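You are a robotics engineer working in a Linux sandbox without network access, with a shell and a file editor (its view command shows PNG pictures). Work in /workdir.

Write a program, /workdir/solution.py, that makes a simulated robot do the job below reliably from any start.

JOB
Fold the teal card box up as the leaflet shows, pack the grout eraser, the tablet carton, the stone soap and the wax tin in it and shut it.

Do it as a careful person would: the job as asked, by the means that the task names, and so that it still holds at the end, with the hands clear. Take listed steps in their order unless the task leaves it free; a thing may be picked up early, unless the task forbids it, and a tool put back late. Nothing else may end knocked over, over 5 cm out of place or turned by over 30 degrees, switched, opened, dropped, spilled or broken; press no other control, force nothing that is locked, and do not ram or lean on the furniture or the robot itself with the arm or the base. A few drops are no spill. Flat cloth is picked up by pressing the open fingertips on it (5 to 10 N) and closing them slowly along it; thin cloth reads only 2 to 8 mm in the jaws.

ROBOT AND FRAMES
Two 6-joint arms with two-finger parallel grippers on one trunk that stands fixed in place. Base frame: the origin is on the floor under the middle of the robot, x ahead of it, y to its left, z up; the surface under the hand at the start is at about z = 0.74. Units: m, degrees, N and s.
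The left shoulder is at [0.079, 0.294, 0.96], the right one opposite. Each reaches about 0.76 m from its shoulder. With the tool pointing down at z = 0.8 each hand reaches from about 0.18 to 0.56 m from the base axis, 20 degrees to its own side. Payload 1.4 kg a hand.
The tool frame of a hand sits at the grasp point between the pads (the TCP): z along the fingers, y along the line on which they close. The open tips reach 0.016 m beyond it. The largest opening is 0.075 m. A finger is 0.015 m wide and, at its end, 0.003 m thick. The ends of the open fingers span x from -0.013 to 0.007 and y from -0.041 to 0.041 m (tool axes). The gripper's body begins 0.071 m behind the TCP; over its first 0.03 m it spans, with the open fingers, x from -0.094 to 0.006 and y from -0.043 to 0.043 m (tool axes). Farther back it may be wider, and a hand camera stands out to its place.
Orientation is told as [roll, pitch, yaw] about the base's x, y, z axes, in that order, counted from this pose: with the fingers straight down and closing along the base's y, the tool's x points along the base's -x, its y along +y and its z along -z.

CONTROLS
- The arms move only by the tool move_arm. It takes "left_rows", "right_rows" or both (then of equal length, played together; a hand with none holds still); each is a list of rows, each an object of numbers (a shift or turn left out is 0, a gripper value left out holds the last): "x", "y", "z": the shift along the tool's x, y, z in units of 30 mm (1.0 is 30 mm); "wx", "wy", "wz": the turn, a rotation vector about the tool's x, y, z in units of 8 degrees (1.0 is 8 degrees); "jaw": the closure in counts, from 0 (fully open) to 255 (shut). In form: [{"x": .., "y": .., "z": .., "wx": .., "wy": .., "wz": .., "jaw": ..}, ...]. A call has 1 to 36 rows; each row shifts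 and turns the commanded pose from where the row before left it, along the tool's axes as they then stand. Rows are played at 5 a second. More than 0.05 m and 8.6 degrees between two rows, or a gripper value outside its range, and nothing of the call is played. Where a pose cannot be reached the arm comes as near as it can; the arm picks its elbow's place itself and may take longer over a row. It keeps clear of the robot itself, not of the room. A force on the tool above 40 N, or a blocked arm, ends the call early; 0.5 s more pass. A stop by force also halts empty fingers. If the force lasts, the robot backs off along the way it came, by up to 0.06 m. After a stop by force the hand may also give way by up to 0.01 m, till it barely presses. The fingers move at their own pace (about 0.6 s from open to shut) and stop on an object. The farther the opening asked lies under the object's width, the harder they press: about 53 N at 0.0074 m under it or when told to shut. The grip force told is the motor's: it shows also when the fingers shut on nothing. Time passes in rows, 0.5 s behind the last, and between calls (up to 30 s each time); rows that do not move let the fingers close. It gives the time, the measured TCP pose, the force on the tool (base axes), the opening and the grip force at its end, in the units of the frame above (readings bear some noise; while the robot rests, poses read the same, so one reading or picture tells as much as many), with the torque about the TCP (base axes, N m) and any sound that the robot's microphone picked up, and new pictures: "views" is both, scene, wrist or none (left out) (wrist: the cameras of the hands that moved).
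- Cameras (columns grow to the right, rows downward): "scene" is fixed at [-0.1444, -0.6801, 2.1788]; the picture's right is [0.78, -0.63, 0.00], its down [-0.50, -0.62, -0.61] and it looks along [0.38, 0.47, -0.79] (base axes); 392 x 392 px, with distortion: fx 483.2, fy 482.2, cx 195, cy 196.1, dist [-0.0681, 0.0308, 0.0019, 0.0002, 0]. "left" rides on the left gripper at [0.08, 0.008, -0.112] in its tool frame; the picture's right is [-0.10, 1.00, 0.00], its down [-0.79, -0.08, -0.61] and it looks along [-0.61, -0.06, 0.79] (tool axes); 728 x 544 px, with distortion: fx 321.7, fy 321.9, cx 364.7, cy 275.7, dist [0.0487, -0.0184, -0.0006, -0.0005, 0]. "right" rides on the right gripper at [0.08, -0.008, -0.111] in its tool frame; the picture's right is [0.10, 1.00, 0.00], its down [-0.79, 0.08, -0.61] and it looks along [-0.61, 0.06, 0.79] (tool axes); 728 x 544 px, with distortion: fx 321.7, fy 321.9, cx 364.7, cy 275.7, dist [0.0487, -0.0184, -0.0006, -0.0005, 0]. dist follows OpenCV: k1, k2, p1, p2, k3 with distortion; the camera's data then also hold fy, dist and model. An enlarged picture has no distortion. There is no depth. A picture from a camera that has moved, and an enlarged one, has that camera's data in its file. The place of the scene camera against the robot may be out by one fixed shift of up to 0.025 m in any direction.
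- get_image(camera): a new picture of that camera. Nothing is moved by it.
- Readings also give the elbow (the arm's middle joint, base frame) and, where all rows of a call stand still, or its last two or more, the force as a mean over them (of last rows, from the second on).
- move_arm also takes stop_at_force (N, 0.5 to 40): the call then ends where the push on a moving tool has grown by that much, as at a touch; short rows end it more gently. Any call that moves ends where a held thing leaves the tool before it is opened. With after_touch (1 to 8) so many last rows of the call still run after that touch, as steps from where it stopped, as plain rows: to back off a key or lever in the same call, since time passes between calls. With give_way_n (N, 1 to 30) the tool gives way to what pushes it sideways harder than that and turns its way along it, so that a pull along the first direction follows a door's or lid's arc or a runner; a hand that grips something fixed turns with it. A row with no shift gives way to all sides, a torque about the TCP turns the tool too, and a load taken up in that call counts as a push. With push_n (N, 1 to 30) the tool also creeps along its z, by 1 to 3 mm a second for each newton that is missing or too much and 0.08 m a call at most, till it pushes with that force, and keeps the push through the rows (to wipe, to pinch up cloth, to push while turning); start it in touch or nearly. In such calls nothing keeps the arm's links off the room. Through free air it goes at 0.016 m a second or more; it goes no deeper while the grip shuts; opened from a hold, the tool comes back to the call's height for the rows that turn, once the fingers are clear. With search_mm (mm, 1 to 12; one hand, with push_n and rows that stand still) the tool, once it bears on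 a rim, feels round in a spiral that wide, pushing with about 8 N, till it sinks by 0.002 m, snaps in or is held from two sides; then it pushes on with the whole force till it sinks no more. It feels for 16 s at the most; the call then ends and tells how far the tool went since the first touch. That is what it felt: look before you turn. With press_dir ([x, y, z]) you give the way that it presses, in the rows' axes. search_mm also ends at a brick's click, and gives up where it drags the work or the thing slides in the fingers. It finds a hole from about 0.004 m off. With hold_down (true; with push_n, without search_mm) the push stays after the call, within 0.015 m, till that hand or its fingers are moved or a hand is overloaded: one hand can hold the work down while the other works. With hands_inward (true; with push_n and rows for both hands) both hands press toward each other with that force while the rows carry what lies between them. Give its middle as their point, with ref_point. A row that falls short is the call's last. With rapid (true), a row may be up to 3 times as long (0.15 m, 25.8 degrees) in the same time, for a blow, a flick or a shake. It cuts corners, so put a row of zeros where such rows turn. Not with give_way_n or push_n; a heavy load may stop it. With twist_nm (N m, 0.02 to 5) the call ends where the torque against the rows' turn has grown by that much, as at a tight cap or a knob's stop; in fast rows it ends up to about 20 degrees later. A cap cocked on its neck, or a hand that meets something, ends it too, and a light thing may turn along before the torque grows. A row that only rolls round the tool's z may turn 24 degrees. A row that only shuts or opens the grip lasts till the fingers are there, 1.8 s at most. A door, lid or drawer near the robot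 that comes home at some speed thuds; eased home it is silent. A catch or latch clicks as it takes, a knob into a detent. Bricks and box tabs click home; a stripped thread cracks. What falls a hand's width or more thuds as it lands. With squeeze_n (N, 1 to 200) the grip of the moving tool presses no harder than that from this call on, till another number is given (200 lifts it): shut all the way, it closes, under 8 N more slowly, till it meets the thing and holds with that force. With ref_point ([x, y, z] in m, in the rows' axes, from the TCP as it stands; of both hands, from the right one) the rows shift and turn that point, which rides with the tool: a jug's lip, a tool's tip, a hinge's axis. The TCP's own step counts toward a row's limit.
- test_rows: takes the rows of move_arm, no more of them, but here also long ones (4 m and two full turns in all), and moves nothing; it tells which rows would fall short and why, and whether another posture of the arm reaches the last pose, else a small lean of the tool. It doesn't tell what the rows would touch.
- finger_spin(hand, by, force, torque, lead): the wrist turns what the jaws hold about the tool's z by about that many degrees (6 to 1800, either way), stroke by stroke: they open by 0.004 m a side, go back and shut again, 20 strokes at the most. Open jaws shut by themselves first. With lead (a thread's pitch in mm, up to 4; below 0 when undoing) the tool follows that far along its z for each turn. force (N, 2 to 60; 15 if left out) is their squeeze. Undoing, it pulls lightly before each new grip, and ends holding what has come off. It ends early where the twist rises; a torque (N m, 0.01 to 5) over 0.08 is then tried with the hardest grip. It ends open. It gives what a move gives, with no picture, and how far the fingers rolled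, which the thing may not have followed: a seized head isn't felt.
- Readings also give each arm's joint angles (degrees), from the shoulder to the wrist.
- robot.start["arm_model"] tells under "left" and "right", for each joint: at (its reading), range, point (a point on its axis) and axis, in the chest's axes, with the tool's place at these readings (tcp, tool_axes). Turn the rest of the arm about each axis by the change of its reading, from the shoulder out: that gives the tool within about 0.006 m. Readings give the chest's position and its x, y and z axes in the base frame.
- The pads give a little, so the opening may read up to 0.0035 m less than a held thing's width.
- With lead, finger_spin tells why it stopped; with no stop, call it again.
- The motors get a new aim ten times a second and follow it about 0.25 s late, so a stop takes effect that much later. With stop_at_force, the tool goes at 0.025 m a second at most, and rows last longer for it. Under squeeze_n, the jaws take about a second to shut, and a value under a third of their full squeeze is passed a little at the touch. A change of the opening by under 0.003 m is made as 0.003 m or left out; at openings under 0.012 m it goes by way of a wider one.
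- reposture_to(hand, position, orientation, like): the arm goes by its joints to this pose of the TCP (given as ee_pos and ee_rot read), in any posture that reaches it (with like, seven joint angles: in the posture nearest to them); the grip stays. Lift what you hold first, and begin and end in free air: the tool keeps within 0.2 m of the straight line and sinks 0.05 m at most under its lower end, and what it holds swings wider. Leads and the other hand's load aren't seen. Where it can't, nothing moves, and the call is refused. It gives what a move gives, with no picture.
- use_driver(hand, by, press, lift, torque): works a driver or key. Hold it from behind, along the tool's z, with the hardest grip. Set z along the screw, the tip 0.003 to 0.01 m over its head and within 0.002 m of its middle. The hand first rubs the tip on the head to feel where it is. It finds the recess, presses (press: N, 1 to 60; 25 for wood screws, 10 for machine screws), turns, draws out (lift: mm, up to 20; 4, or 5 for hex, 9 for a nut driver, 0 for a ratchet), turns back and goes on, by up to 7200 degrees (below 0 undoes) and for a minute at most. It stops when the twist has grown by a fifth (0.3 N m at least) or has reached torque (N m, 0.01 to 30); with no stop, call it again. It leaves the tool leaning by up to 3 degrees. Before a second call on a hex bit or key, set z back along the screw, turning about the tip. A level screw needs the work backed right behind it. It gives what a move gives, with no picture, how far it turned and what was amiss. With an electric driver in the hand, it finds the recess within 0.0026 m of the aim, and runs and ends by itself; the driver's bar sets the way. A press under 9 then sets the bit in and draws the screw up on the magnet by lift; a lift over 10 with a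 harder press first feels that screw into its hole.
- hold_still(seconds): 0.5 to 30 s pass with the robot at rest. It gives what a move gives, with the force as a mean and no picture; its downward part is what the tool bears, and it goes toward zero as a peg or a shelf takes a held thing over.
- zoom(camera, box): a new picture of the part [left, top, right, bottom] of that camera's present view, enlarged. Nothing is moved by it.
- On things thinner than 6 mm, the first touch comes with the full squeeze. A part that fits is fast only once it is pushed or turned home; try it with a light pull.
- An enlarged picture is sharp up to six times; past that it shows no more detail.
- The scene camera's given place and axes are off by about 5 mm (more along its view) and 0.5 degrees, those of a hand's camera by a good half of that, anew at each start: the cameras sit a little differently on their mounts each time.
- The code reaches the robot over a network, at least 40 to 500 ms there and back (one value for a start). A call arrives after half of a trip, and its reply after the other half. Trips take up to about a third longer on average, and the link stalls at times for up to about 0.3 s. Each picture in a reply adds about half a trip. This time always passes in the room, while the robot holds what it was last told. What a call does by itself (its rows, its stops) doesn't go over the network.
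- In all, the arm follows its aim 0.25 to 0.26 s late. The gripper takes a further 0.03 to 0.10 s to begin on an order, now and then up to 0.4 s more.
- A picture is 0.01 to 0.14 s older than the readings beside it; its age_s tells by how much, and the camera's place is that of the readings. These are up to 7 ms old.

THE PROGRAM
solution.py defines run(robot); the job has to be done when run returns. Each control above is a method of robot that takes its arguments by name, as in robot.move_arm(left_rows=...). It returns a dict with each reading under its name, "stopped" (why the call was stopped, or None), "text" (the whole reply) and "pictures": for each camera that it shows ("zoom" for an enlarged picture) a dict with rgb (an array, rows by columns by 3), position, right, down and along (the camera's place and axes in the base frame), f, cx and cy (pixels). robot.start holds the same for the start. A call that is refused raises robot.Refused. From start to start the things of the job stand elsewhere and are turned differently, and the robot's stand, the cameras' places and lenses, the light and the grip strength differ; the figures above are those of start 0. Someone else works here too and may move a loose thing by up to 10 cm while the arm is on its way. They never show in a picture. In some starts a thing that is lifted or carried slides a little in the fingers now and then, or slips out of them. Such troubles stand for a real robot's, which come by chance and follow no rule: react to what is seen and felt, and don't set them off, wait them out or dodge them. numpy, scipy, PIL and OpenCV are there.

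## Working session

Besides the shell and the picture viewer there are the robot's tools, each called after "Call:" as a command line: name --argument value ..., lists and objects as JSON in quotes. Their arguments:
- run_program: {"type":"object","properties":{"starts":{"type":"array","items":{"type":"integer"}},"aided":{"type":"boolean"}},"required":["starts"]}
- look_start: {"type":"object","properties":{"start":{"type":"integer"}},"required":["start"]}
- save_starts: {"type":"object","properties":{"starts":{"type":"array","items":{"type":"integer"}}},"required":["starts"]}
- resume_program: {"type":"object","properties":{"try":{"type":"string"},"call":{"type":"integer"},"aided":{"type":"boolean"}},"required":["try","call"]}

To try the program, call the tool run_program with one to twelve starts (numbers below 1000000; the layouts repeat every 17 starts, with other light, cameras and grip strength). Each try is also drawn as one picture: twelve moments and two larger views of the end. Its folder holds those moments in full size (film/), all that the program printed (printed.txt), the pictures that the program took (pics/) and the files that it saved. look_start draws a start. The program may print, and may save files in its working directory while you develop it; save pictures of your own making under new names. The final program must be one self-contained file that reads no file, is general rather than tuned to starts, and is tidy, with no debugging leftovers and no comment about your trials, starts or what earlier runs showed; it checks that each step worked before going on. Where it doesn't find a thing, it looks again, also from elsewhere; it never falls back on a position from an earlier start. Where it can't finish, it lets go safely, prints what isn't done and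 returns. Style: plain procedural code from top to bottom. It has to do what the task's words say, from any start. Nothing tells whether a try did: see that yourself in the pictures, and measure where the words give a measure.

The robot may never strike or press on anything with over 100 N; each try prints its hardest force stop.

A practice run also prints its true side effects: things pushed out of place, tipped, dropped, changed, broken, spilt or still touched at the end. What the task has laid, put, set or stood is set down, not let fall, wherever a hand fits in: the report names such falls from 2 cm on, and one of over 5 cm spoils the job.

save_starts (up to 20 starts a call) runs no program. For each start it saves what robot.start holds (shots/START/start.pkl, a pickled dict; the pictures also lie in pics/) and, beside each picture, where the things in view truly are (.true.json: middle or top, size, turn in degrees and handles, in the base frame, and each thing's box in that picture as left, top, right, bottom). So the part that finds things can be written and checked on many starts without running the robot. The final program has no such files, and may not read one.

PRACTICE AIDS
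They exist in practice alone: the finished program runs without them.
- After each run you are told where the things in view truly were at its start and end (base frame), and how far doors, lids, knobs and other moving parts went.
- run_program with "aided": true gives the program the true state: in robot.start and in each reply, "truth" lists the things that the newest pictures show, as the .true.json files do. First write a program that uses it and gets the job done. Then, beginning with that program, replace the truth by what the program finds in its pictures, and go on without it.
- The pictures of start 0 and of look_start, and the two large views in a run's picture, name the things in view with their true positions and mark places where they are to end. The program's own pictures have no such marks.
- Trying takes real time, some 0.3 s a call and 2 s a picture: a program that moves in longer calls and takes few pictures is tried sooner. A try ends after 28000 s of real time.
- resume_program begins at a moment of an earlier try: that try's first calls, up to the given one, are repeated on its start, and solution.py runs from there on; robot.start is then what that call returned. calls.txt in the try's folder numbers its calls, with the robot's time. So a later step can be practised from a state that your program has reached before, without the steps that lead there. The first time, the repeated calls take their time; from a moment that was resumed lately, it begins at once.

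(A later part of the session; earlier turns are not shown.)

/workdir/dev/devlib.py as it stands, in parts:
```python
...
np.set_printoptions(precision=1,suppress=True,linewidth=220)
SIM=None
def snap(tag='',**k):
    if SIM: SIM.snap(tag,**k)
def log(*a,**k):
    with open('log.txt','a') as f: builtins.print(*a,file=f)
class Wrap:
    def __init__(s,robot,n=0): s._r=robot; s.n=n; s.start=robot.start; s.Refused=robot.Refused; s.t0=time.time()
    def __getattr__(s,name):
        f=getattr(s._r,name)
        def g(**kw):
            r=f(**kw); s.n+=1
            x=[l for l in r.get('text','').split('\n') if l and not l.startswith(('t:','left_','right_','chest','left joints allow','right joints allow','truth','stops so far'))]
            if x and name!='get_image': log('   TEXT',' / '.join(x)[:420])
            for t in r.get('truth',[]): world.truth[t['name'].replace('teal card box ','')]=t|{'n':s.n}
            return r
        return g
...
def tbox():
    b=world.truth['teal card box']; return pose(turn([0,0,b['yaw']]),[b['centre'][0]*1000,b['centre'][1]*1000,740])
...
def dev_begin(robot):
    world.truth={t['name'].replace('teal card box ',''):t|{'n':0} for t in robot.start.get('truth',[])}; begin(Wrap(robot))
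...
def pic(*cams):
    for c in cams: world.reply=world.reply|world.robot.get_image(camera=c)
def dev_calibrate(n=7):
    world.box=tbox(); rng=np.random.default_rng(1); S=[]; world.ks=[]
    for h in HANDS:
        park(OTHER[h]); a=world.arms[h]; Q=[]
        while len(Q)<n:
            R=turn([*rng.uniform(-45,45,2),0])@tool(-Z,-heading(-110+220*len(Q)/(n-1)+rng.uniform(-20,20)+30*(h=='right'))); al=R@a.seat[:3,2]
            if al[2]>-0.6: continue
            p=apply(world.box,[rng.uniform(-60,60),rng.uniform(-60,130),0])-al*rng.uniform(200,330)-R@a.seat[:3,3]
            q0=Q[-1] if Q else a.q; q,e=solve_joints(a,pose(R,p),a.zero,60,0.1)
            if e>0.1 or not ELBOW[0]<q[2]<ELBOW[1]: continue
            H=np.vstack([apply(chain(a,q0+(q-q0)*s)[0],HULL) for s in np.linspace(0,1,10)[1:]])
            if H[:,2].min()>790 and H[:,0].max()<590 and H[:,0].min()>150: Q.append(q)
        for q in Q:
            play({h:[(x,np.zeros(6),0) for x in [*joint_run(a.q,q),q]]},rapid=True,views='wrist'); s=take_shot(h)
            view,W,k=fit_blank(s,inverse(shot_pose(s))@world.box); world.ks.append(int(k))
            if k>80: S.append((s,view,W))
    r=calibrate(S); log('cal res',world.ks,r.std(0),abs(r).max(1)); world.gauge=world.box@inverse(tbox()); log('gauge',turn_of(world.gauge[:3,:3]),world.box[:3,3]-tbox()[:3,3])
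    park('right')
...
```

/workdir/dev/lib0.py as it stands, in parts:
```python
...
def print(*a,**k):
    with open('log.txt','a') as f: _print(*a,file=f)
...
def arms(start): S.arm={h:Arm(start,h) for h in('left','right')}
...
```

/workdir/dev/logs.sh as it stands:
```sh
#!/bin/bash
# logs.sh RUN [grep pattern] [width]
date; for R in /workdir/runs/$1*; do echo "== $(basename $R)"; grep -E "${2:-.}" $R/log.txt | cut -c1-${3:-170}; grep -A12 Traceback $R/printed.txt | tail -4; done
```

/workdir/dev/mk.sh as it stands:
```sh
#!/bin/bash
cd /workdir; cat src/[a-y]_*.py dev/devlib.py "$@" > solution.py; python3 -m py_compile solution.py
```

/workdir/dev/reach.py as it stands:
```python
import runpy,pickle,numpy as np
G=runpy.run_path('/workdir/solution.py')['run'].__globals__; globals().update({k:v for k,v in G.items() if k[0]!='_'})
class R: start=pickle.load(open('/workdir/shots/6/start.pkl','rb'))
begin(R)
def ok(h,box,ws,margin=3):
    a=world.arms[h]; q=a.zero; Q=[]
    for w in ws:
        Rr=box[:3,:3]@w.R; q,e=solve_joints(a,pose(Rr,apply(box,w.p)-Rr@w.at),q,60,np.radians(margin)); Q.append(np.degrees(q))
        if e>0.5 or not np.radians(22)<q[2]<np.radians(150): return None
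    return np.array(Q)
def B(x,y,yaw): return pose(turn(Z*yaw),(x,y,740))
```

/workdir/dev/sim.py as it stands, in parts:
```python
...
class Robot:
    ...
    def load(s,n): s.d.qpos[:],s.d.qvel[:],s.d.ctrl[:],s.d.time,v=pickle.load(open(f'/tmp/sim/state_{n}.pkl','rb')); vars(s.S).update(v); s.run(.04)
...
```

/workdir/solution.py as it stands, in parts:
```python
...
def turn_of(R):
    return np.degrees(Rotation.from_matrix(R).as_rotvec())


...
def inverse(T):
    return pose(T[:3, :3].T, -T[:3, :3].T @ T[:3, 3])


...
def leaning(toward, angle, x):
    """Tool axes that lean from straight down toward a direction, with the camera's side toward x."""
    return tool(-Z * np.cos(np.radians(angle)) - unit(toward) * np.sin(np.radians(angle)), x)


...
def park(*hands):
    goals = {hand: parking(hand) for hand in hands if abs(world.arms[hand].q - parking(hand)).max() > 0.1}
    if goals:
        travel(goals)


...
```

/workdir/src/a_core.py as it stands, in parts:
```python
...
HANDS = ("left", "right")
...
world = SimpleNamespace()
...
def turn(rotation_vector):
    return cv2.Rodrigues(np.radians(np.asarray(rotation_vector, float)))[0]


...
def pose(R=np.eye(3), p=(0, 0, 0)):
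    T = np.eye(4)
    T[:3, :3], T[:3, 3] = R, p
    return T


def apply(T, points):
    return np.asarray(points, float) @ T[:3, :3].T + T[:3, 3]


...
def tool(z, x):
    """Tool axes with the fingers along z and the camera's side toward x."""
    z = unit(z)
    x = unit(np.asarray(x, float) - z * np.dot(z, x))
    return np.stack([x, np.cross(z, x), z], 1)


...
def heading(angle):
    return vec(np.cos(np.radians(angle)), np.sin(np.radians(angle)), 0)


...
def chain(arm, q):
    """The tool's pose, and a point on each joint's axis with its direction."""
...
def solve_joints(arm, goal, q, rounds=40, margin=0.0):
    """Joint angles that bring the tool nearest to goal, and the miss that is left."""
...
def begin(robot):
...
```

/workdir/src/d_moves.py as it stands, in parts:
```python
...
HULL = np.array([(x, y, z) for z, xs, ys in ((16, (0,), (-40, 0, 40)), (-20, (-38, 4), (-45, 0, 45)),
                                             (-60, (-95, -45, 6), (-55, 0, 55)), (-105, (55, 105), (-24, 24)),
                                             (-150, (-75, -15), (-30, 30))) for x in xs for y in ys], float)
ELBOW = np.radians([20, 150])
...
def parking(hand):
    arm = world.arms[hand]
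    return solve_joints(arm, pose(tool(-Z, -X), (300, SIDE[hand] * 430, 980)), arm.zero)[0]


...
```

Call:
run_program --starts '[7,13,0,3,10,8]' --aided true

```text
start 7: the program ran to its end; ended at 121 s after 57 calls; force stops 1, the hardest at 40 N; side effects: none; picture: runs/033_start7/film.png
truly, at the start (base frame, m): teal card box middle [0.403, 0.191, 0.741], turned -11.0 degrees; grout eraser middle [0.405, -0.084, 0.753], turned 36.0 degrees; teal card box inside top [0.403, 0.192, 0.743], turned -11.0 degrees; tablet carton middle [0.528, -0.084, 0.753], turned 36.0 degrees; stone soap middle [0.486, -0.026, 0.753], turned 36.0 degrees; wax tin middle [0.447, -0.142, 0.753], turned -54.0 degrees; teal card box left front ear middle [0.279, 0.121, 0.741], turned to -0.0 degrees (shut 90.0, open 0.0); teal card box front wall middle [0.386, 0.103, 0.741], turned to -0.0 degrees (shut 90.0, open 0.0); teal card box wall top middle [0.381, 0.078, 0.741], turned to -0.0 degrees (shut 90.0, open 0.0); teal card box left side middle [0.296, 0.211, 0.741], turned to 0.0 degrees (shut 90.0, open 0.0); teal card box inner wall middle [0.377, 0.053, 0.741], turned to 0.0 degrees (shut 90.0, open 0.0); teal card box left back ear middle [0.313, 0.298, 0.741], turned to 0.0 degrees (shut 90.0, open 0.0); teal card box right front ear middle [0.493, 0.08, 0.741], turned to -0.0 degrees (shut 90.0, open 0.0); teal card box back wall middle [0.42, 0.278, 0.741], turned to -0.0 degrees (shut 90.0, open 0.0); teal card box right side middle [0.51, 0.17, 0.741], turned to 0.0 degrees (shut 90.0, open 0.0); teal card box right back ear middle [0.527, 0.257, 0.741], turned to 0.0 degrees (shut 90.0, open 0.0)
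truly, at the end (base frame, m): teal card box middle [0.362, 0.302, 0.741], turned -18.0 degrees; grout eraser middle [0.405, -0.084, 0.753], turned 36.0 degrees; tablet carton middle [0.528, -0.084, 0.753], turned 36.0 degrees; stone soap middle [0.486, -0.026, 0.753], turned 36.0 degrees; wax tin middle [0.447, -0.142, 0.753], turned -54.0 degrees; teal card box left side middle [0.259, 0.336, 0.747], turned to 13.6 degrees (shut 90.0, open 0.0); teal card box left front ear middle [0.23, 0.248, 0.747], turned to 0.1 degrees (shut 90.0, open 0.0); teal card box left back ear middle [0.286, 0.42, 0.747], turned to 0.4 degrees (shut 90.0, open 0.0); teal card box front wall middle [0.334, 0.217, 0.742], turned to 0.3 degrees (shut 90.0, open 0.0); teal card box back wall middle [0.389, 0.387, 0.741], turned to 0.0 degrees (shut 90.0, open 0.0); teal card box wall top middle [0.326, 0.193, 0.742], turned to 0.0 degrees (shut 90.0, open 0.0); teal card box inner wall middle [0.318, 0.169, 0.742], turned to 0.0 degrees (shut 90.0, open 0.0); teal card box left lid wing middle [0.322, 0.5, 0.742], turned to 0.1 degrees (shut 90.0, open 0.0); teal card box lid middle [0.415, 0.467, 0.742], turned to 0.0 degrees (shut 90.0, open 0.0); teal card box right side middle [0.466, 0.269, 0.742], turned to 0.2 degrees (shut 90.0, open 0.0); teal card box right front ear middle [0.437, 0.181, 0.742], turned to 0.3 degrees (shut 90.0, open 0.0)
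truly, parts that move: teal card box left front ear turns from 90 (shut) to 0 (open) degrees: -0 at the start, -0 to 0.1 on the way, 0.1 at the end; teal card box front wall turns from 90 (shut) to 0 (open) degrees: -0 at the start, -0 to 0.3 on the way, 0.3 at the end; teal card box wall top turns from 90 (shut) to 0 (open) degrees: -0 at the start, -0 to -0 on the way, 0 at the end; teal card box left side turns from 90 (shut) to 0 (open) degrees: 0 at the start, 0 to 13.6 on the way, 13.6 at the end; teal card box inner wall turns from 90 (shut) to 0 (open) degrees: 0 at the start, 0 to 0 on the way, 0 at the end; teal card box left back ear turns from 90 (shut) to 0 (open) degrees: 0 at the start, 0 to 0.4 on the way, 0.4 at the end; teal card box right front ear turns from 90 (shut) to 0 (open) degrees: -0 at the start, -0 to 0.3 on the way, 0.3 at the end; teal card box back wall turns from 90 (shut) to 0 (open) degrees: -0 at the start, -0 to 0.2 on the way, 0 at the end

start 13: the program ran to its end; ended at 119 s after 53 calls; force stops 0; side effects: none; picture: runs/033_start13/film.png
truly, at the start (base frame, m): teal card box middle [0.477, 0.055, 0.741], turned 54.0 degrees; grout eraser middle [0.534, -0.337, 0.753], turned 142.0 degrees; teal card box inside top [0.476, 0.056, 0.743], turned 54.0 degrees; tablet carton middle [0.499, -0.219, 0.753], turned 142.0 degrees; stone soap middle [0.455, -0.276, 0.753], turned 142.0 degrees; wax tin middle [0.578, -0.28, 0.753], turned 52.0 degrees; teal card box left lid wing middle [0.276, 0.077, 0.741], turned to 0.0 degrees (shut 90.0, open 0.0); teal card box left back ear middle [0.341, 0.018, 0.741], turned to 0.0 degrees (shut 90.0, open 0.0); teal card box lid middle [0.336, 0.156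, 0.741], turned to -0.0 degrees (shut 90.0, open 0.0); teal card box back wall middle [0.405, 0.107, 0.741], turned to -0.0 degrees (shut 90.0, open 0.0); teal card box lid flap middle [0.272, 0.202, 0.741], turned to 0.0 degrees (shut 90.0, open 0.0); teal card box left side middle [0.413, -0.034, 0.741], turned to 0.0 degrees (shut 90.0, open 0.0); grey goods tray middle [0.516, -0.278, 0.746], turned 52.0 degrees; teal card box right lid wing middle [0.392, 0.238, 0.741], turned to 0.0 degrees (shut 90.0, open 0.0); teal card box right back ear middle [0.469, 0.195, 0.741], turned to 0.0 degrees (shut 90.0, open 0.0); teal card box left front ear middle [0.488, -0.087, 0.741], turned to -0.0 degrees (shut 90.0, open 0.0)
truly, at the end (base frame, m): teal card box middle [0.334, 0.312, 0.742], turned -12.0 degrees; grout eraser middle [0.534, -0.337, 0.753], turned 142.0 degrees; teal card box inside top [0.335, 0.314, 0.743], turned -12.0 degrees; tablet carton middle [0.499, -0.219, 0.753], turned 142.0 degrees; stone soap middle [0.455, -0.276, 0.753], turned 142.0 degrees; wax tin middle [0.578, -0.28, 0.753], turned 52.0 degrees; teal card box right side middle [0.441, 0.29, 0.744], turned to 5.3 degrees (shut 90.0, open 0.0); teal card box right back ear middle [0.459, 0.376, 0.744], turned to 1.2 degrees (shut 90.0, open 0.0); teal card box right front ear middle [0.422, 0.2, 0.744], turned to 0.9 degrees (shut 90.0, open 0.0); teal card box front wall middle [0.316, 0.225, 0.742], turned to 0.4 degrees (shut 90.0, open 0.0); teal card box back wall middle [0.352, 0.399, 0.742], turned to -0.0 degrees (shut 90.0, open 0.0); teal card box right lid wing middle [0.467, 0.464, 0.742], turned to 0.6 degrees (shut 90.0, open 0.0); teal card box wall top middle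 [0.311, 0.199, 0.742], turned to 0.0 degrees (shut 90.0, open 0.0); teal card box inner wall middle [0.305, 0.174, 0.742], turned to 0.0 degrees (shut 90.0, open 0.0); teal card box lid middle [0.37, 0.482, 0.742], turned to 0.0 degrees (shut 90.0, open 0.0); teal card box left side middle [0.227, 0.334, 0.742], turned to 0.4 degrees (shut 90.0, open 0.0)
truly, parts that move: teal card box left lid wing turns from 90 (shut) to 0 (open) degrees: 0 at the start, 0 to 0.1 on the way, 0.1 at the end; teal card box left back ear turns from 90 (shut) to 0 (open) degrees: 0 at the start, 0 to 0.3 on the way, 0.3 at the end; teal card box lid turns from 90 (shut) to 0 (open) degrees: -0 at the start, -0.1 to 0.1 on the way, 0 at the end; teal card box back wall turns from 90 (shut) to 0 (open) degrees: -0 at the start, -0 to 0.5 on the way, -0 at the end; teal card box lid flap turns from 90 (shut) to 0 (open) degrees: 0 at the start, 0 to 0 on the way, 0 at the end; teal card box left side turns from 90 (shut) to 0 (open) degrees: 0 at the start, 0 to 0.4 on the way, 0.4 at the end; teal card box right lid wing turns from 90 (shut) to 0 (open) degrees: 0 at the start, 0 to 0.6 on the way, 0.6 at the end; teal card box right back ear turns from 90 (shut) to 0 (open) degrees: 0 at the start, 0 to 1.2 on the way, 1.2 at the end

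start 0: the program ran to its end; ended at 184 s after 74 calls; force stops 0; side effects: none; picture: runs/033_start0/film.png
truly, at the start (base frame, m): teal card box middle [0.411, 0.209, 0.741], turned -112.0 degrees; grout eraser middle [0.47, -0.054, 0.753], turned -101.0 degrees; teal card box inside top [0.413, 0.208, 0.743], turned -112.0 degrees; tablet carton middle [0.381, -0.138, 0.753], turned -101.0 degrees; stone soap middle [0.451, -0.152, 0.753], turned -101.0 degrees; wax tin middle [0.399, -0.04, 0.753], turned 169.0 degrees; teal card box front wall middle [0.329, 0.242, 0.741], turned to -0.0 degrees (shut 90.0, open 0.0); teal card box wall top middle [0.305, 0.252, 0.741], turned to -0.0 degrees (shut 90.0, open 0.0); teal card box right front ear middle [0.285, 0.142, 0.741], turned to -0.0 degrees (shut 90.0, open 0.0); teal card box right side middle [0.37, 0.108, 0.741], turned to 0.0 degrees (shut 90.0, open 0.0); teal card box inner wall middle [0.281, 0.262, 0.741], turned to -0.0 degrees (shut 90.0, open 0.0); grey goods tray middle [0.425, -0.096, 0.746], turned 169.0 degrees; teal card box back wall middle [0.494, 0.175, 0.741], turned to -0.0 degrees (shut 90.0, open 0.0); teal card box left front ear middle [0.368, 0.344, 0.741], turned to -0.0 degrees (shut 90.0, open 0.0); teal card box left side middle [0.453, 0.31, 0.741], turned to 0.0 degrees (shut 90.0, open 0.0); teal card box right back ear middle [0.452, 0.074, 0.741], turned to 0.0 degrees (shut 90.0, open 0.0)
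truly, at the end (base frame, m): teal card box middle [0.353, 0.276, 0.741], turned -100.0 degrees; grout eraser middle [0.47, -0.054, 0.753], turned -101.0 degrees; teal card box inside top [0.355, 0.276, 0.743], turned -100.0 degrees; tablet carton middle [0.381, -0.138, 0.753], turned -101.0 degrees; stone soap middle [0.451, -0.152, 0.753], turned -101.0 degrees; wax tin middle [0.399, -0.04, 0.753], turned 169.0 degrees; teal card box left side middle [0.369, 0.365, 0.764], turned to 80.0 degrees (shut 90.0, open 0.0); teal card box left front ear middle [0.279, 0.382, 0.764], turned to -0.3 degrees (shut 90.0, open 0.0); teal card box left back ear middle [0.457, 0.35, 0.764], turned to -0.3 degrees (shut 90.0, open 0.0); teal card box front wall middle [0.265, 0.292, 0.742], turned to 0.0 degrees (shut 90.0, open 0.0); teal card box back wall middle [0.441, 0.26, 0.742], turned to 0.0 degrees (shut 90.0, open 0.0); teal card box wall top middle [0.24, 0.297, 0.742], turned to -0.1 degrees (shut 90.0, open 0.0); teal card box inner wall middle [0.215, 0.301, 0.742], turned to -0.0 degrees (shut 90.0, open 0.0); teal card box right side middle [0.337, 0.187, 0.764], turned to 79.2 degrees (shut 90.0, open 0.0); teal card box left lid wing middle [0.544, 0.342, 0.742], turned to 0.1 degrees (shut 90.0, open 0.0); teal card box right front ear middle [0.247, 0.203, 0.764], turned to -0.1 degrees (shut 90.0, open 0.0)
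truly, parts that move: teal card box front wall turns from 90 (shut) to 0 (open) degrees: -0 at the start, -0 to 0.3 on the way, 0 at the end; teal card box wall top turns from 90 (shut) to 0 (open) degrees: -0 at the start, -0.1 to -0 on the way, -0.1 at the end; teal card box right front ear turns from 90 (shut) to 0 (open) degrees: -0 at the start, -0.1 to 0.2 on the way, -0.1 at the end; teal card box right side turns from 90 (shut) to 0 (open) degrees: 0 at the start, 0 to 134.2 on the way, 79.2 at the end; teal card box inner wall turns from 90 (shut) to 0 (open) degrees: -0 at the start, -0 to -0 on the way, -0 at the end; teal card box back wall turns from 90 (shut) to 0 (open) degrees: -0 at the start, -0.4 to 0.1 on the way, 0 at the end; teal card box left front ear turns from 90 (shut) to 0 (open) degrees: -0 at the start, -0.6 to 0.4 on the way, -0.3 at the end; teal card box left side turns from 90 (shut) to 0 (open) degrees: 0 at the start, 0 to 134.5 on the way, 80 at the end

start 3: the simulator could not run this start; take another

start 10: the program ran to its end; ended at 132 s after 55 calls; force stops 1, the hardest at 40 N; side effects: none; picture: runs/033_start10/film.png
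truly, at the start (base frame, m): teal card box middle [0.511, 0.164, 0.741], turned -72.0 degrees; grout eraser middle [0.542, -0.214, 0.753], turned 136.0 degrees; teal card box inside top [0.512, 0.164, 0.743], turned -72.0 degrees; tablet carton middle [0.519, -0.093, 0.753], turned 136.0 degrees; stone soap middle [0.47, -0.145, 0.753], turned 136.0 degrees; wax tin middle [0.591, -0.162, 0.753], turned 46.0 degrees; teal card box inner wall middle [0.377, 0.119, 0.741], turned to 0.0 degrees (shut 90.0, open 0.0); teal card box wall top middle [0.402, 0.127, 0.741], turned to -0.0 degrees (shut 90.0, open 0.0); teal card box front wall middle [0.426, 0.135, 0.741], turned to -0.0 degrees (shut 90.0, open 0.0); teal card box right front ear middle [0.458, 0.031, 0.741], turned to -0.0 degrees (shut 90.0, open 0.0); teal card box left front ear middle [0.389, 0.238, 0.741], turned to -0.0 degrees (shut 90.0, open 0.0); teal card box right side middle [0.545, 0.06, 0.741], turned to 0.0 degrees (shut 90.0, open 0.0); teal card box left side middle [0.476, 0.267, 0.741], turned to 0.0 degrees (shut 90.0, open 0.0); teal card box back wall middle [0.596, 0.192, 0.741], turned to -0.0 degrees (shut 90.0, open 0.0); teal card box right back ear middle [0.629, 0.088, 0.741], turned to 0.0 degrees (shut 90.0, open 0.0); teal card box left back ear middle [0.56, 0.295, 0.741], turned to 0.0 degrees (shut 90.0, open 0.0)
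truly, at the end (base frame, m): teal card box middle [0.36, 0.308, 0.742], turned -81.0 degrees; grout eraser middle [0.542, -0.214, 0.753], turned 136.0 degrees; teal card box inside top [0.361, 0.308, 0.743], turned -81.0 degrees; tablet carton middle [0.519, -0.093, 0.753], turned 136.0 degrees; stone soap middle [0.47, -0.145, 0.753], turned 136.0 degrees; wax tin middle [0.591, -0.162, 0.753], turned 46.0 degrees; teal card box left side middle [0.343, 0.414, 0.75], turned to 22.1 degrees (shut 90.0, open 0.0); teal card box left front ear middle [0.252, 0.4, 0.75], turned to 0.1 degrees (shut 90.0, open 0.0); teal card box left back ear middle [0.431, 0.428, 0.75], turned to 0.1 degrees (shut 90.0, open 0.0); teal card box front wall middle [0.271, 0.294, 0.742], turned to 0.5 degrees (shut 90.0, open 0.0); teal card box back wall middle [0.448, 0.322, 0.742], turned to -0.0 degrees (shut 90.0, open 0.0); teal card box wall top middle [0.246, 0.29, 0.742], turned to -0.0 degrees (shut 90.0, open 0.0); teal card box left lid wing middle [0.518, 0.433, 0.742], turned to 0.3 degrees (shut 90.0, open 0.0); teal card box inner wall middle [0.221, 0.286, 0.742], turned to -0.0 degrees (shut 90.0, open 0.0); teal card box right side middle [0.374, 0.219, 0.764], turned to 80.1 degrees (shut 90.0, open 0.0); teal card box lid middle [0.531, 0.335, 0.742], turned to -0.0 degrees (shut 90.0, open 0.0)
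truly, parts that move: teal card box inner wall turns from 90 (shut) to 0 (open) degrees: 0 at the start, 0 to 0 on the way, -0 at the end; teal card box wall top turns from 90 (shut) to 0 (open) degrees: -0 at the start, -0 to -0 on the way, -0 at the end; teal card box front wall turns from 90 (shut) to 0 (open) degrees: -0 at the start, -0 to 0.6 on the way, 0.5 at the end; teal card box right front ear turns from 90 (shut) to 0 (open) degrees: -0 at the start, -1.3 to 0.1 on the way, -1.2 at the end; teal card box left front ear turns from 90 (shut) to 0 (open) degrees: -0 at the start, -0 to 0.2 on the way, 0.1 at the end; teal card box right side turns from 90 (shut) to 0 (open) degrees: 0 at the start, 0 to 135.4 on the way, 80.1 at the end; teal card box left side turns from 90 (shut) to 0 (open) degrees: 0 at the start, 0 to 23.3 on the way, 22.1 at the end; teal card box back wall turns from 90 (shut) to 0 (open) degrees: -0 at the start, -0 to 0.2 on the way, -0 at the end

start 8: the program ran to its end; ended at 163 s after 73 calls; force stops 0; side effects: none; picture: runs/033_start8/film.png
truly, at the start (base frame, m): teal card box middle [0.413, 0.131, 0.741], turned 2.0 degrees; grout eraser middle [0.466, -0.206, 0.753], turned -40.0 degrees; teal card box inside top [0.413, 0.133, 0.743], turned 2.0 degrees; tablet carton middle [0.497, -0.325, 0.753], turned -40.0 degrees; stone soap middle [0.543, -0.27, 0.753], turned -40.0 degrees; wax tin middle [0.42, -0.261, 0.753], turned -130.0 degrees; teal card box left front ear middle [0.307, 0.036, 0.741], turned to -0.0 degrees (shut 90.0, open 0.0); teal card box left side middle [0.304, 0.128, 0.741], turned to 0.0 degrees (shut 90.0, open 0.0); teal card box front wall middle [0.416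, 0.042, 0.741], turned to -0.0 degrees (shut 90.0, open 0.0); teal card box wall top middle [0.416, 0.016, 0.741], turned to -0.0 degrees (shut 90.0, open 0.0); teal card box inner wall middle [0.417, -0.01, 0.741], turned to 0.0 degrees (shut 90.0, open 0.0); grey goods tray middle [0.481, -0.266, 0.746], turned -130.0 degrees; teal card box left back ear middle [0.301, 0.216, 0.741], turned to 0.0 degrees (shut 90.0, open 0.0); teal card box back wall middle [0.41, 0.22, 0.741], turned to -0.0 degrees (shut 90.0, open 0.0); teal card box right front ear middle [0.525, 0.042, 0.741], turned to -0.0 degrees (shut 90.0, open 0.0); teal card box left lid wing middle [0.309, 0.304, 0.741], turned to 0.0 degrees (shut 90.0, open 0.0)
truly, at the end (base frame, m): teal card box middle [0.311, 0.341, 0.741], turned -63.0 degrees; grout eraser middle [0.466, -0.206, 0.753], turned -40.0 degrees; tablet carton middle [0.497, -0.325, 0.753], turned -40.0 degrees; stone soap middle [0.543, -0.27, 0.753], turned -40.0 degrees; wax tin middle [0.42, -0.261, 0.753], turned -130.0 degrees; teal card box left side middle [0.263, 0.439, 0.742], turned to 0.2 degrees (shut 90.0, open 0.0); teal card box left front ear middle [0.181, 0.398, 0.742], turned to -0.1 degrees (shut 90.0, open 0.0); teal card box left back ear middle [0.342, 0.478, 0.742], turned to 0.3 degrees (shut 90.0, open 0.0); teal card box front wall middle [0.231, 0.301, 0.742], turned to 0.0 degrees (shut 90.0, open 0.0); teal card box back wall middle [0.391, 0.381, 0.742], turned to 0.0 degrees (shut 90.0, open 0.0); teal card box wall top middle [0.208, 0.29, 0.742], turned to 0.0 degrees (shut 90.0, open 0.0); teal card box inner wall middle [0.186, 0.278, 0.742], turned to 0.0 degrees (shut 90.0, open 0.0);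 teal card box left lid wing middle [0.425, 0.508, 0.742], turned to 0.3 degrees (shut 90.0, open 0.0); teal card box right side middle [0.352, 0.26, 0.764], turned to 80.6 degrees (shut 90.0, open 0.0); teal card box lid middle [0.466, 0.419, 0.742], turned to -0.0 degrees (shut 90.0, open 0.0); teal card box right back ear middle [0.431, 0.3, 0.764], turned to -1.3 degrees (shut 90.0, open 0.0)
truly, parts that move: teal card box left front ear turns from 90 (shut) to 0 (open) degrees: -0 at the start, -0.1 to -0 on the way, -0.1 at the end; teal card box left side turns from 90 (shut) to 0 (open) degrees: 0 at the start, 0 to 0.2 on the way, 0.2 at the end; teal card box front wall turns from 90 (shut) to 0 (open) degrees: -0 at the start, -0 to 0.2 on the way, 0 at the end; teal card box wall top turns from 90 (shut) to 0 (open) degrees: -0 at the start, -0 to 0.1 on the way, 0 at the end; teal card box inner wall turns from 90 (shut) to 0 (open) degrees: 0 at the start, 0 to 0 on the way, 0 at the end; teal card box left back ear turns from 90 (shut) to 0 (open) degrees: 0 at the start, 0 to 0.3 on the way, 0.3 at the end; teal card box back wall turns from 90 (shut) to 0 (open) degrees: -0 at the start, -0.1 to 0.1 on the way, 0 at the end; teal card box right front ear turns from 90 (shut) to 0 (open) degrees: -0 at the start, -1.7 to 0.1 on the way, -1.3 at the end
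```

```bash
cd /workdir; ls runs | tail -7; dev/logs.sh 033 "SURV|TROU|shove|CKPT|\{|cal res|TEXT" 130
```

```text
032_start6
033_start0
033_start10
033_start13
033_start3
033_start7
033_start8
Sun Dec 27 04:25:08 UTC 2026
== 033_start0
cal res [371, 304, 204, 277, 361, 376, 242, 348, 230, 217, 297, 309, 297, 204] [0.6 0.8 1.2 0.5 0.4 0.7] [1.6 1.4 1.3 1.  1.  0.7 
CKPT cal 17 t 34.7 real 82
  SURVEY [411. 209.] -112 box 0,0,0 z0 t0  t 34.7
  SURVEY [346. 382.] -123 box -0,0,0 z1 t0  t 42.2
  SURVEY [349. 410.] -126 box -0,-0,0 z0 t0  t 46.6
shove 44.18794765653077
   TEXT left hand out of reach, approached as far as the arm can: row 25 (row 25: the arm would meet the robot's body; short by 0.
23 shove l [54 -122 45] e[10 -5 -50] r[0 -3 -3] F[-1 0 -1] w0 g38 | box 111,47,30 z1 t0  | 
TROUBLE slide2 ((325, 340, -82),) out of reach
CKPT slid 24 t 56.4 real 130
{'back': 20}
  SURVEY [348. 277.] -101 box 0,0,0 z1 t0  t 75.5
  SURVEY [350. 287.] -102 box -0,0,-0 z0 t0 side+:26 t 94.9
  SURVEY [351. 283.] -101 box 0,-0,0 z0 t0 side+:80 t 130.7
  SURVEY [350. 271.] -100 box 0,0,0 z0 t0 side-:24 side+:79 t 148.5
  SURVEY [353. 276.] -100 box 0,-0,0 z0 t0 side-:80 side+:79 t 183.9
CKPT sides 74 t 183.9 real 437
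== 033_start10
cal res [268, 343, 303, 305, 297, 338, 379, 367, 345, 264, 244, 284, 347, 326] [1.5 1.2 1.1 0.8 0.6 1.2] [0.8 2.1 2.  1.  2.3 1.5 
CKPT cal 17 t 36.5 real 71
  SURVEY [511. 164.] -72 box -0,-0,-0 z0 t0  t 36.5
  SURVEY [371. 304.] -81 box 0,-0,-0 z1 t0  t 44.6
  SURVEY [354. 329.] -84 box -0,0,0 z0 t0  t 49.2
CKPT slid 21 t 49.2 real 98
{'squeeze': 18, 'press': 26}
  SURVEY [352. 333.] -84 box -0,0,0 z1 t0 side+:18 t 65.3
  SURVEY [357. 323.] -83 box 0,0,0 z0 t0 side+:81 t 101.2
  SURVEY [357. 316.] -82 box 0,0,-0 z0 t0 side-:21 side+:80 t 119.9
   TEXT stopped in row 8 (left hand): the force on the tool passed its limit at 40 N (the readings are from after the stop); the c
TROUBLE fold_side ('left', 'side-') stopped in row 8 (left hand): the force on the tool passed its limit at 40 N (the readings are
  SURVEY [360. 308.] -81 box 0,0,-0 z1 t0 side-:22 side+:80 t 131.6
CKPT sides 55 t 131.6 real 276
== 033_start13
cal res [284, 236, 263, 226, 321, 206, 254, 282, 296, 295, 298, 227, 319, 291] [0.9 0.6 1.1 0.4 0.6 0.8] [1.3 1.5 1.5 1.1 1.2 1.1 
CKPT cal 17 t 33.2 real 77
  SURVEY [477.  55.] 54 box 0,-0,0 z0 t0  t 33.2
  SURVEY [423. 341.] 53 box 0,-0,0 z1 t0  t 42.9
  SURVEY [417. 374.] 53 box 0,0,0 z0 t0  t 47.8
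shove -45.0
23 shove l [-57 -121 45] e[2 0 1] r[0 0 0] F[-1 1 -1] w0 g46 | box -84,15,-35 z1 t0  | 
  SURVEY [354. 316.] 18 box 0,-0,0 z1 t0  t 56.8
  SURVEY [412. 328.] 21 box 0,0,-0 z0 t0  t 62.2
shove -45.0
27 shove l [-57 -121 45] e[3 -1 -1] r[0 0 0] F[0 0 -2] w0 g46 | box -80,16,-32 z1 t0  | 
  SURVEY [332. 314.] -11 box 0,0,-0 z1 t0  t 71.0
   TEXT left hand out of reach, approached as far as the arm can: row 3 (row 3: the arm would meet the robot's body; short by 0.00
TROUBLE slide2 ((325, 340, -82),) out of reach
CKPT slid 30 t 76.4 real 165
{'pace': 3, 'squeeze': 16}
  SURVEY [327. 316.] -12 box 0,0,-0 z0 t0 side+:7 t 99.6
  SURVEY [334. 312.] -12 box 0,-0,-0 z1 t0 side+:5 t 118.5
TROUBLE pry ('left', 'side-', 45) the left hand can't reach
  SURVEY [334. 312.] -12 box 0,-0,-0 z1 t0 side+:5 t 118.5
TROUBLE pry ('left', 'side-', 45) the left hand can't reach
  SURVEY [334. 312.] -12 box 0,-0,-0 z1 t0 side+:5 t 118.5
CKPT sides 53 t 118.5 real 279
== 033_start3
== 033_start7
cal res [306, 271, 298, 357, 305, 209, 295, 217, 350, 373, 352, 301, 278, 320] [1.1 1.  1.4 0.8 0.9 0.6] [3.2 1.3 0.8 1.5 1.7 1.9 
CKPT cal 17 t 38.6 real 85
  SURVEY [403. 191.] -11 box 0,0,-0 z0 t0  t 38.6
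   TEXT left hand out of reach, approached as far as the arm can: row 17 (row 17: the arm would meet the robot's body; short by 0.
TROUBLE slide_blank ((325, 340, -82),) out of reach
CKPT slid 20 t 47.4 real 106
{}
  SURVEY [340. 302.] -18 box -0,-0,0 z0 t0  t 69.2
  SURVEY [360. 302.] -18 box 0,0,0 z0 t0  t 91.2
   TEXT stopped in row 4 (left hand): the force on the tool passed its limit at 40 N (the readings are from after the stop); the c
TROUBLE pry ('left', 'side-', 45) stopped in row 4 (left hand): the force on the tool passed its limit at 40 N (the readings are f
  SURVEY [363. 302.] -18 box -0,0,0 z1 t0  t 104.5
  SURVEY [362. 302.] -18 box 0,0,0 z0 t0 side-:14 t 120.8
TROUBLE fold_side ('left', 'side-') the left hand can't reach
  SURVEY [362. 302.] -18 box 0,0,0 z0 t0 side-:14 t 120.8
CKPT sides 57 t 120.8 real 269
== 033_start8
cal res [311, 244, 304, 362, 298, 259, 177, 312, 316, 331, 366, 310, 250, 273] [0.5 0.7 0.7 0.5 0.8 0.5] [0.8 0.9 0.7 1.2 1.4 0.5 
CKPT cal 17 t 35.2 real 79
  SURVEY [413. 131.] 2 box -0,0,-0 z0 t0  t 35.2
  SURVEY [418. 282.] -4 box 0,0,0 z0 t0  t 42.5
shove -45.0
21 shove l [-57 -121 45] e[1 -1 1] r[0 0 0] F[1 0 0] w0 g43 | box -76,17,-29 z0 t0  | 
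  SURVEY [343. 304.] -33 box 0,0,0 z0 t0  t 51.2
  SURVEY [372. 277.] -30 box 0,0,-0 z0 t0  t 56.5
shove -45.0
25 shove l [-57 -121 45] e[2 -1 1] r[0 0 0] F[-1 0 -2] w0 g43 | box -76,17,-30 z1 t0  | 
  SURVEY [315. 330.] -60 box 0,0,-0 z1 t0  t 64.8
   TEXT left hand out of reach, approached as far as the arm can: row 3 (row 3: the arm would meet the robot's body; short by 0.00
TROUBLE slide2 ((325, 340, -82),) out of reach
CKPT slid 28 t 70.5 real 153
{'back': 16, 'pace': 7}
  SURVEY [312. 333.] -61 box 0,0,-0 z1 t0 side+:10 t 88.1
  SURVEY [305. 347.] -62 box 0,0,-0 z1 t0 side+:18 t 106.0
  SURVEY [310. 344.] -63 box -0,0,-0 z1 t0 side+:81 t 143.6
   TEXT left hand out of reach, approached as far as the arm can: row 3 (row 3: the arm would meet the robot's body; short by 0.00
TROUBLE pry ('left', 'side-', 45) out of reach
  SURVEY [311. 343.] -63 box 0,0,-0 z1 t0 side+:81 t 153.2
   TEXT left hand out of reach, approached as far as the arm can: row 3 (row 3: the arm would meet the robot's body; short by 0.01
TROUBLE pry ('left', 'side-', 45) out of reach
  SURVEY [311. 341.] -63 box 0,0,-0 z0 t0 side+:81 t 162.8
CKPT sides 73 t 162.8 real 363grep: /workdir/runs/033_start3/log.txt: No such file or directory
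```

```bash
cd /workdir; ls -la runs/033_start3; cat > /tmp/t.py <<'E'
exec(open('dev/reach.py').read())
R.start=pickle.load(open('/workdir/shots/3/start.pkl','rb')); begin(R); world.box=B(356,309,-6); rng=np.random.default_rng(1); n=7
for h in HANDS:
    a=world.arms[h]; a.q=parking(h); Q=[]; tries=0
    while len(Q)<n and tries<3000:
        tries+=1
        R_=turn([*rng.uniform(-45,45,2),0])@tool(-Z,-heading(-110+220*len(Q)/(n-1)+rng.uniform(-20,20)+30*(h=='right'))); al=R_@a.seat[:3,2]
        if al[2]>-0.6: continue
        p=apply(world.box,[rng.uniform(-60,60),rng.uniform(-60,130),0])-al*rng.uniform(200,330)-R_@a.seat[:3,3]
        q0=Q[-1] if Q else a.q; q,e=solve_joints(a,pose(R_,p),a.zero,60,0.1)
        if e>0.1 or not ELBOW[0]<q[2]<ELBOW[1]: continue
        H=np.vstack([apply(chain(a,q0+(q-q0)*s)[0],HULL) for s in np.linspace(0,1,10)[1:]])
        if H[:,2].min()>790 and H[:,0].max()<590 and H[:,0].min()>150: Q.append(q)
    print(h,len(Q),tries)
E
timeout 200 python3 /tmp/t.py; grep -h "TEXT.*body" runs/033*/log.txt | cut -c1-420; for s in 0 10; do cat runs/033_start$s/log.txt | grep -E "pry|fold_side" | cut -c1-140; done
```

```text
total 56
drwxr-xr-x  4 agent agent  4096 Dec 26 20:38 .
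drwxr-xr-x 41 agent agent  4096 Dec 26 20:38 ..
drwxr-xr-x  2 agent agent  4096 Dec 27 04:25 .link
drwxr-xr-x  2 agent agent  4096 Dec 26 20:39 pics
-rw-r--r--  1 agent agent     0 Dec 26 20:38 printed.txt
-rw-r--r--  1 agent agent 38382 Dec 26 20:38 solution.py
left 7 40
right 0 3000
   TEXT left hand out of reach, approached as far as the arm can: row 25 (row 25: the arm would meet the robot's body; short by 0.009 m and 2.0 degrees)
   TEXT left hand out of reach, approached as far as the arm can: row 3 (row 3: the arm would meet the robot's body; short by 0.006 m and 1.0 degrees)
   TEXT left hand out of reach, approached as far as the arm can: row 17 (row 17: the arm would meet the robot's body; short by 0.006 m and 0.0 degrees)
   TEXT left hand out of reach, approached as far as the arm can: row 3 (row 3: the arm would meet the robot's body; short by 0.008 m and 1.0 degrees)
   TEXT left hand out of reach, approached as far as the arm can: row 3 (row 3: the arm would meet the robot's body; short by 0.009 m and 1.0 degrees)
   TEXT left hand out of reach, approached as far as the arm can: row 3 (row 3: the arm would meet the robot's body; short by 0.01 m and 1.0 degrees)
26 pry l [100 0 7] e[4 -1 0] r[0 0 0] F[0 0 2] w75 g0 | box 105,77,25 z1 t0  | 
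31 pry l [100 0 1] e[8 0 1] r[0 -2 0] F[1 2 21] w22 g7 | box 102,77,25 z1 t0  | 
32 pry l [108 0 3] e[-13 1 -1] r[-1 2 -1] F[-3 -1 17] w10 g0 | box 103,77,25 z1 t0  | 
33 pry l [108 0 3] e[-17 3 -5] r[1 3 -1] F[-1 0 18] w0 g41 | box 105,78,25 z1 t0  | 
34 pry l [108 0 3] e[-16 3 -8] r[1 3 -2] F[0 0 18] w0 g41 | box 105,78,25 z1 t0  | 
35 pry l [108 0 48] e[0 -1 -2] r[0 0 0] F[-2 1 0] w75 g0 | box 108,77,25 z1 t0  | 
37 pry l [100 0 7] e[-1 -2 -2] r[-1 0 0] F[0 1 1] w75 g0 | box 0,0,0 z1 t0  | 
41 pry l [100 0 1] e[2 -2 -1] r[0 0 0] F[1 0 17] w65 g8 | box 3,-0,0 z0 t0  | 
42 pry l [65 0 3] e[3 -2 -1] r[0 0 0] F[3 3 18] w64 g12 | box 3,-0,0 z0 t0 side+:19 | 
43 pry l [65 0 3] e[1 -2 -2] r[-1 0 0] F[1 -1 19] w59 g8 | box 3,-0,0 z0 t0 side+:40 | 
44 pry l [65 0 3] e[-4 -1 -10] r[0 1 -1] F[1 0 14] w34 g0 | box -6,1,-1 z0 t0 side+:26 | 
45 pry l [65 0 48] e[0 1 0] r[0 0 1] F[0 0 -2] w74 g0 | box -10,0,-1 z0 t0 side+:26 | 
47 fold_side l [144 0 3] e[-1 -2 1] r[-1 0 0] F[2 0 2] w35 g0 | box -0,0,-0 z0 t0 side+:26 | 
52 fold_side l [98 0 12] e[-2 2 5] r[0 1 0] F[-1 -1 0] w2 g53 | box -9,-1,-0 z1 t0 side+:40 | 
53 fold_side l [76 0 13] e[0 5 5] r[0 -1 1] F[-2 0 7] w2 g53 | box 4,2,1 z0 t0 side+:134 | 
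55 fold_side l [93 0 81] e[-1 2 2] r[0 0 0] F[0 -1 -3] w30 g0 | box 4,2,1 z0 t0 side+:80 | 
57 pry l [-100 0 7] e[3 -2 -2] r[-1 0 0] F[0 0 1] w73 g0 | box 0,-0,0 z0 t0 side+:80 | 
62 pry l [-100 0 1] e[-1 -4 -1] r[-1 0 0] F[-1 2 17] w62 g9 | box -1,-0,0 z0 t0 side+:80 | 
63 pry l [-68 0 3] e[1 -3 -5] r[-1 0 1] F[0 1 19] w47 g2 | box 5,1,1 z0 t0 side-:49 side+:79 | 
64 pry l [-68 0 48] e[1 2 0] r[0 0 0] F[1 -1 -2] w74 g0 | box 12,1,1 z0 t0 side-:24 side+:79 | 
66 fold_side l [-144 0 3] e[4 -3 1] r[0 0 0] F[-2 -1 2] w35 g0 | box 0,0,0 z0 t0 side-:24 side+:79 | 
71 fold_side l [-100 0 14] e[5 0 6] r[0 -1 1] F[-2 0 0] w2 g53 | box 12,-1,0 z1 t0 side-:40 side+:79 | 
72 fold_side l [-74 0 15] e[-1 4 6] r[0 1 0] F[0 -1 6] w2 g53 | box -5,2,0 z0 t0 side-:134 side+:79 | 
74 fold_side l [-93 0 81] e[1 2 1] r[0 0 0] F[0 1 -1] w30 g0 | box -5,2,0 z0 t0 side-:80 side+:79 | 
23 pry l [105 0 7] e[0 -5 0] r[0 0 0] F[0 1 1] w63 g0 | box -0,0,0 z0 t0  | 
25 pry l [105 0 1] e[-1 0 -2] r[0 0 0] F[1 2 19] w54 g15 | box 3,-0,1 z0 t0  | 
26 pry l [76 0 3] e[1 0 -2] r[1 1 0] F[2 1 21] w54 g14 | box 3,-0,1 z0 t0 side+:15 | 
27 pry l [76 0 3] e[1 0 -4] r[0 0 0] F[2 1 24] w49 g11 | box 3,-0,1 z0 t0 side+:33 | 
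28 pry l [76 0 3] e[4 1 -6] r[0 0 -1] F[3 1 19] w41 g14 | box 2,-0,0 z0 t0 side+:44 | 
29 pry l [76 0 48] e[0 2 2] r[0 0 0] F[-1 -1 -2] w75 g0 | box -4,-2,0 z1 t0 side+:18 | 
31 fold_side l [144 0 3] e[-1 -3 0] r[0 0 0] F[2 -2 4] w36 g0 | box -0,0,0 z1 t0 side+:18 | 
33 fold_side l [105 0 18] e[-8 -1 7] r[0 2 -1] F[1 0 0] w2 g50 | box -14,-4,0 z1 t0 side+:38 | 
34 fold_side l [86 0 26] e[-10 -3 9] r[0 3 -1] F[-2 0 11] w2 g50 | box -14,-5,0 z0 t0 side+:85 | 
35 fold_side l [92 0 21] e[-12 1 12] r[1 4 -1] F[0 0 6] w2 g50 | box -20,-4,0 z0 t0 side+:69 | 
36 fold_side l [73 0 16] e[1 9 9] r[1 -2 1] F[-1 -3 9] w2 g50 | box 12,4,1 z0 t0 side+:135 | 
38 fold_side l [93 0 81] e[1 2 2] r[0 0 0] F[-1 0 -2] w30 g0 | box 10,4,1 z0 t0 side+:81 | 
40 pry l [-105 0 7] e[0 -3 -1] r[0 0 0] F[-1 0 2] w63 g0 | box 0,0,0 z0 t0 side+:81 | 
45 pry l [-105 0 1] e[0 -4 -1] r[-1 0 0] F[-1 -1 20] w56 g15 | box -1,-1,0 z0 t0 side+:80 | 
46 pry l [-74 0 3] e[5 -4 -11] r[0 -2 1] F[0 1 19] w24 g0 | box 3,1,0 z0 t0 side-:21 side+:80 | 
47 pry l [-74 0 48] e[-1 1 1] r[0 0 0] F[0 0 -2] w75 g0 | box 7,-1,1 z0 t0 side-:21 side+:80 | 
49 fold_side l [-144 0 3] e[1 -4 2] r[0 0 0] F[-1 -1 5] w36 g0 | box 0,0,-0 z0 t0 side-:21 side+:80 | 
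54 fold_side l [-102 0 15] e[-2 1 0] r[0 0 0] F[0 1 -1] w14 g0 | box 9,2,1 z1 t0 side-:23 side+:80 | 
TROUBLE fold_side ('left', 'side-') stopped in row 8 (left hand): the force on the tool passed its limit at 40 N (the readings are from afte
```

```bash
cd /workdir; python3 - <<'E'
s=open('dev/devlib.py').read()
s=s.replace("SIM=None\n","SIM=None\nimport faulthandler\ndef watchdog(s): faulthandler.dump_traceback_later(s,exit=True,file=open('watchdog.txt','w'))\n")
s=s.replace("            r=f(**kw); s.n+=1\n","            watchdog(420); r=f(**kw); s.n+=1; watchdog(200)\n            if time.time()-s.t0>LIMIT: raise SystemExit('real time limit')\n")
s=s.replace("s.t0=time.time()\n","s.t0=time.time(); watchdog(200)\n").replace("class Wrap:","LIMIT=1500\nclass Wrap:")
s=s.replace("        while len(Q)<n:\n","        for _ in range(600):\n            if len(Q)==n: break\n")
open('dev/devlib.py','w').write(s)
E
cat > dev/j1.py <<'E'
import re
def run(robot):
    dev_begin(robot); world.box=tbox(); park('left','right'); r=robot
    def rows(h,poses):
        T=world.arms[h].command; out=[]
        for G in poses:
            c=inverse(T)@G; out.append(dict(zip(("x","y","z","wx","wy","wz"),map(float,np.r_[c[:3,3]/30,turn_of(c[:3,:3])/8])))); T=G
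        return out
    first=True
    for h,R,tag,ys in (('left',tool(-Z,-X),'cam back',(0,100,200,300,400,500)),('left',tool(-Z,Y),'cam left',(100,200,300,400)),('right',leaning(-X-Y,45,X-Y),'lean45',(100,30,-50))):
        for y in ys:
            s=''
            for z in (760,800,860):
                t=r.test_rows(**{h+'_rows':rows(h,[pose(R,(400,y,z))]+[pose(R,(x,y,z)) for x in range(340,139,-20)])})['text']
                if first: log(t); first=False
                m=re.search(r'row (\d+): ([^;]*); short by ([\d.]+)',t)
                s+=f' | z{z} '+(f'x{380-20*int(m[1])+float(m[3])*1000:.0f} {m[2][-22:]}' if m else t[:60])
            log(tag,y,s)
    pic('scene')
E
dev/mk.sh dev/j1.py; python3 -c "
import re;s=open('/workdir/solution.py').read();print(re.findall(r'while .*',s))"
```

```text
['while the other lifts the panel\'s edge."""']
```

Call:
run_program --starts '[9]' --aided true

```text
start 9: the program ran to its end; ended at 8 s after 41 calls; force stops 0; side effects: none; picture: runs/034_start9/film.png
truly, at the start (base frame, m): teal card box middle [0.437, 0.148, 0.741], turned -102.0 degrees; grout eraser middle [0.354, -0.244, 0.753], turned 48.0 degrees; teal card box inside top [0.439, 0.148, 0.743], turned -102.0 degrees; tablet carton middle [0.475, -0.218, 0.753], turned 48.0 degrees; stone soap middle [0.422, -0.17, 0.753], turned 48.0 degrees; wax tin middle [0.408, -0.292, 0.753], turned -42.0 degrees; teal card box right front ear middle [0.325, 0.06, 0.741], turned to -0.0 degrees (shut 90.0, open 0.0); teal card box inner wall middle [0.299, 0.177, 0.741], turned to 0.0 degrees (shut 90.0, open 0.0); teal card box wall top middle [0.324, 0.172, 0.741], turned to -0.0 degrees (shut 90.0, open 0.0); teal card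 box right side middle [0.415, 0.042, 0.741], turned to 0.0 degrees (shut 90.0, open 0.0); teal card box front wall middle [0.35, 0.166, 0.741], turned to -0.0 degrees (shut 90.0, open 0.0); teal card box right back ear middle [0.502, 0.024, 0.741], turned to 0.0 degrees (shut 90.0, open 0.0); teal card box left front ear middle [0.369, 0.274, 0.741], turned to -0.0 degrees (shut 90.0, open 0.0); teal card box back wall middle [0.525, 0.13, 0.741], turned to -0.0 degrees (shut 90.0, open 0.0); teal card box left side middle [0.459, 0.255, 0.741], turned to 0.0 degrees (shut 90.0, open 0.0); grey goods tray middle [0.415, -0.231, 0.746], turned -42.0 degrees
truly, at the end (base frame, m): teal card box middle [0.437, 0.148, 0.741], turned -102.0 degrees; grout eraser middle [0.354, -0.244, 0.753], turned 48.0 degrees; tablet carton middle [0.475, -0.218, 0.753], turned 48.0 degrees; stone soap middle [0.422, -0.17, 0.753], turned 48.0 degrees; wax tin middle [0.408, -0.292, 0.753], turned -42.0 degrees; teal card box left front ear middle [0.369, 0.274, 0.741], turned to -0.0 degrees (shut 90.0, open 0.0); grey goods tray middle [0.415, -0.231, 0.746], turned -42.0 degrees; teal card box left side middle [0.459, 0.255, 0.741], turned to 0.0 degrees (shut 90.0, open 0.0); teal card box inner wall middle [0.299, 0.177, 0.741], turned to 0.0 degrees (shut 90.0, open 0.0); teal card box wall top middle [0.324, 0.172, 0.741], turned to -0.0 degrees (shut 90.0, open 0.0); teal card box front wall middle [0.35, 0.166, 0.741], turned to -0.0 degrees (shut 90.0, open 0.0); teal card box left back ear middle [0.546, 0.237, 0.741], turned to 0.0 degrees (shut 90.0, open 0.0); teal card box right front ear middle [0.325, 0.06, 0.741], turned to -0.0 degrees (shut 90.0, open 0.0);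 teal card box back wall middle [0.525, 0.13, 0.741], turned to -0.0 degrees (shut 90.0, open 0.0)
truly, parts that move: teal card box right front ear turns from 90 (shut) to 0 (open) degrees: -0 at the start, -0 to -0 on the way, -0 at the end; teal card box inner wall turns from 90 (shut) to 0 (open) degrees: 0 at the start, 0 to 0 on the way, 0 at the end; teal card box wall top turns from 90 (shut) to 0 (open) degrees: -0 at the start, -0 to -0 on the way, -0 at the end; teal card box right side turns from 90 (shut) to 0 (open) degrees: 0 at the start, 0 to 0 on the way, 0 at the end; teal card box front wall turns from 90 (shut) to 0 (open) degrees: -0 at the start, -0 to -0 on the way, -0 at the end; teal card box right back ear turns from 90 (shut) to 0 (open) degrees: 0 at the start, 0 to 0 on the way, 0 at the end; teal card box left front ear turns from 90 (shut) to 0 (open) degrees: -0 at the start, -0 to -0 on the way, -0 at the end; teal card box back wall turns from 90 (shut) to 0 (open) degrees: -0 at the start, -0 to -0 on the way, -0 at the end
```

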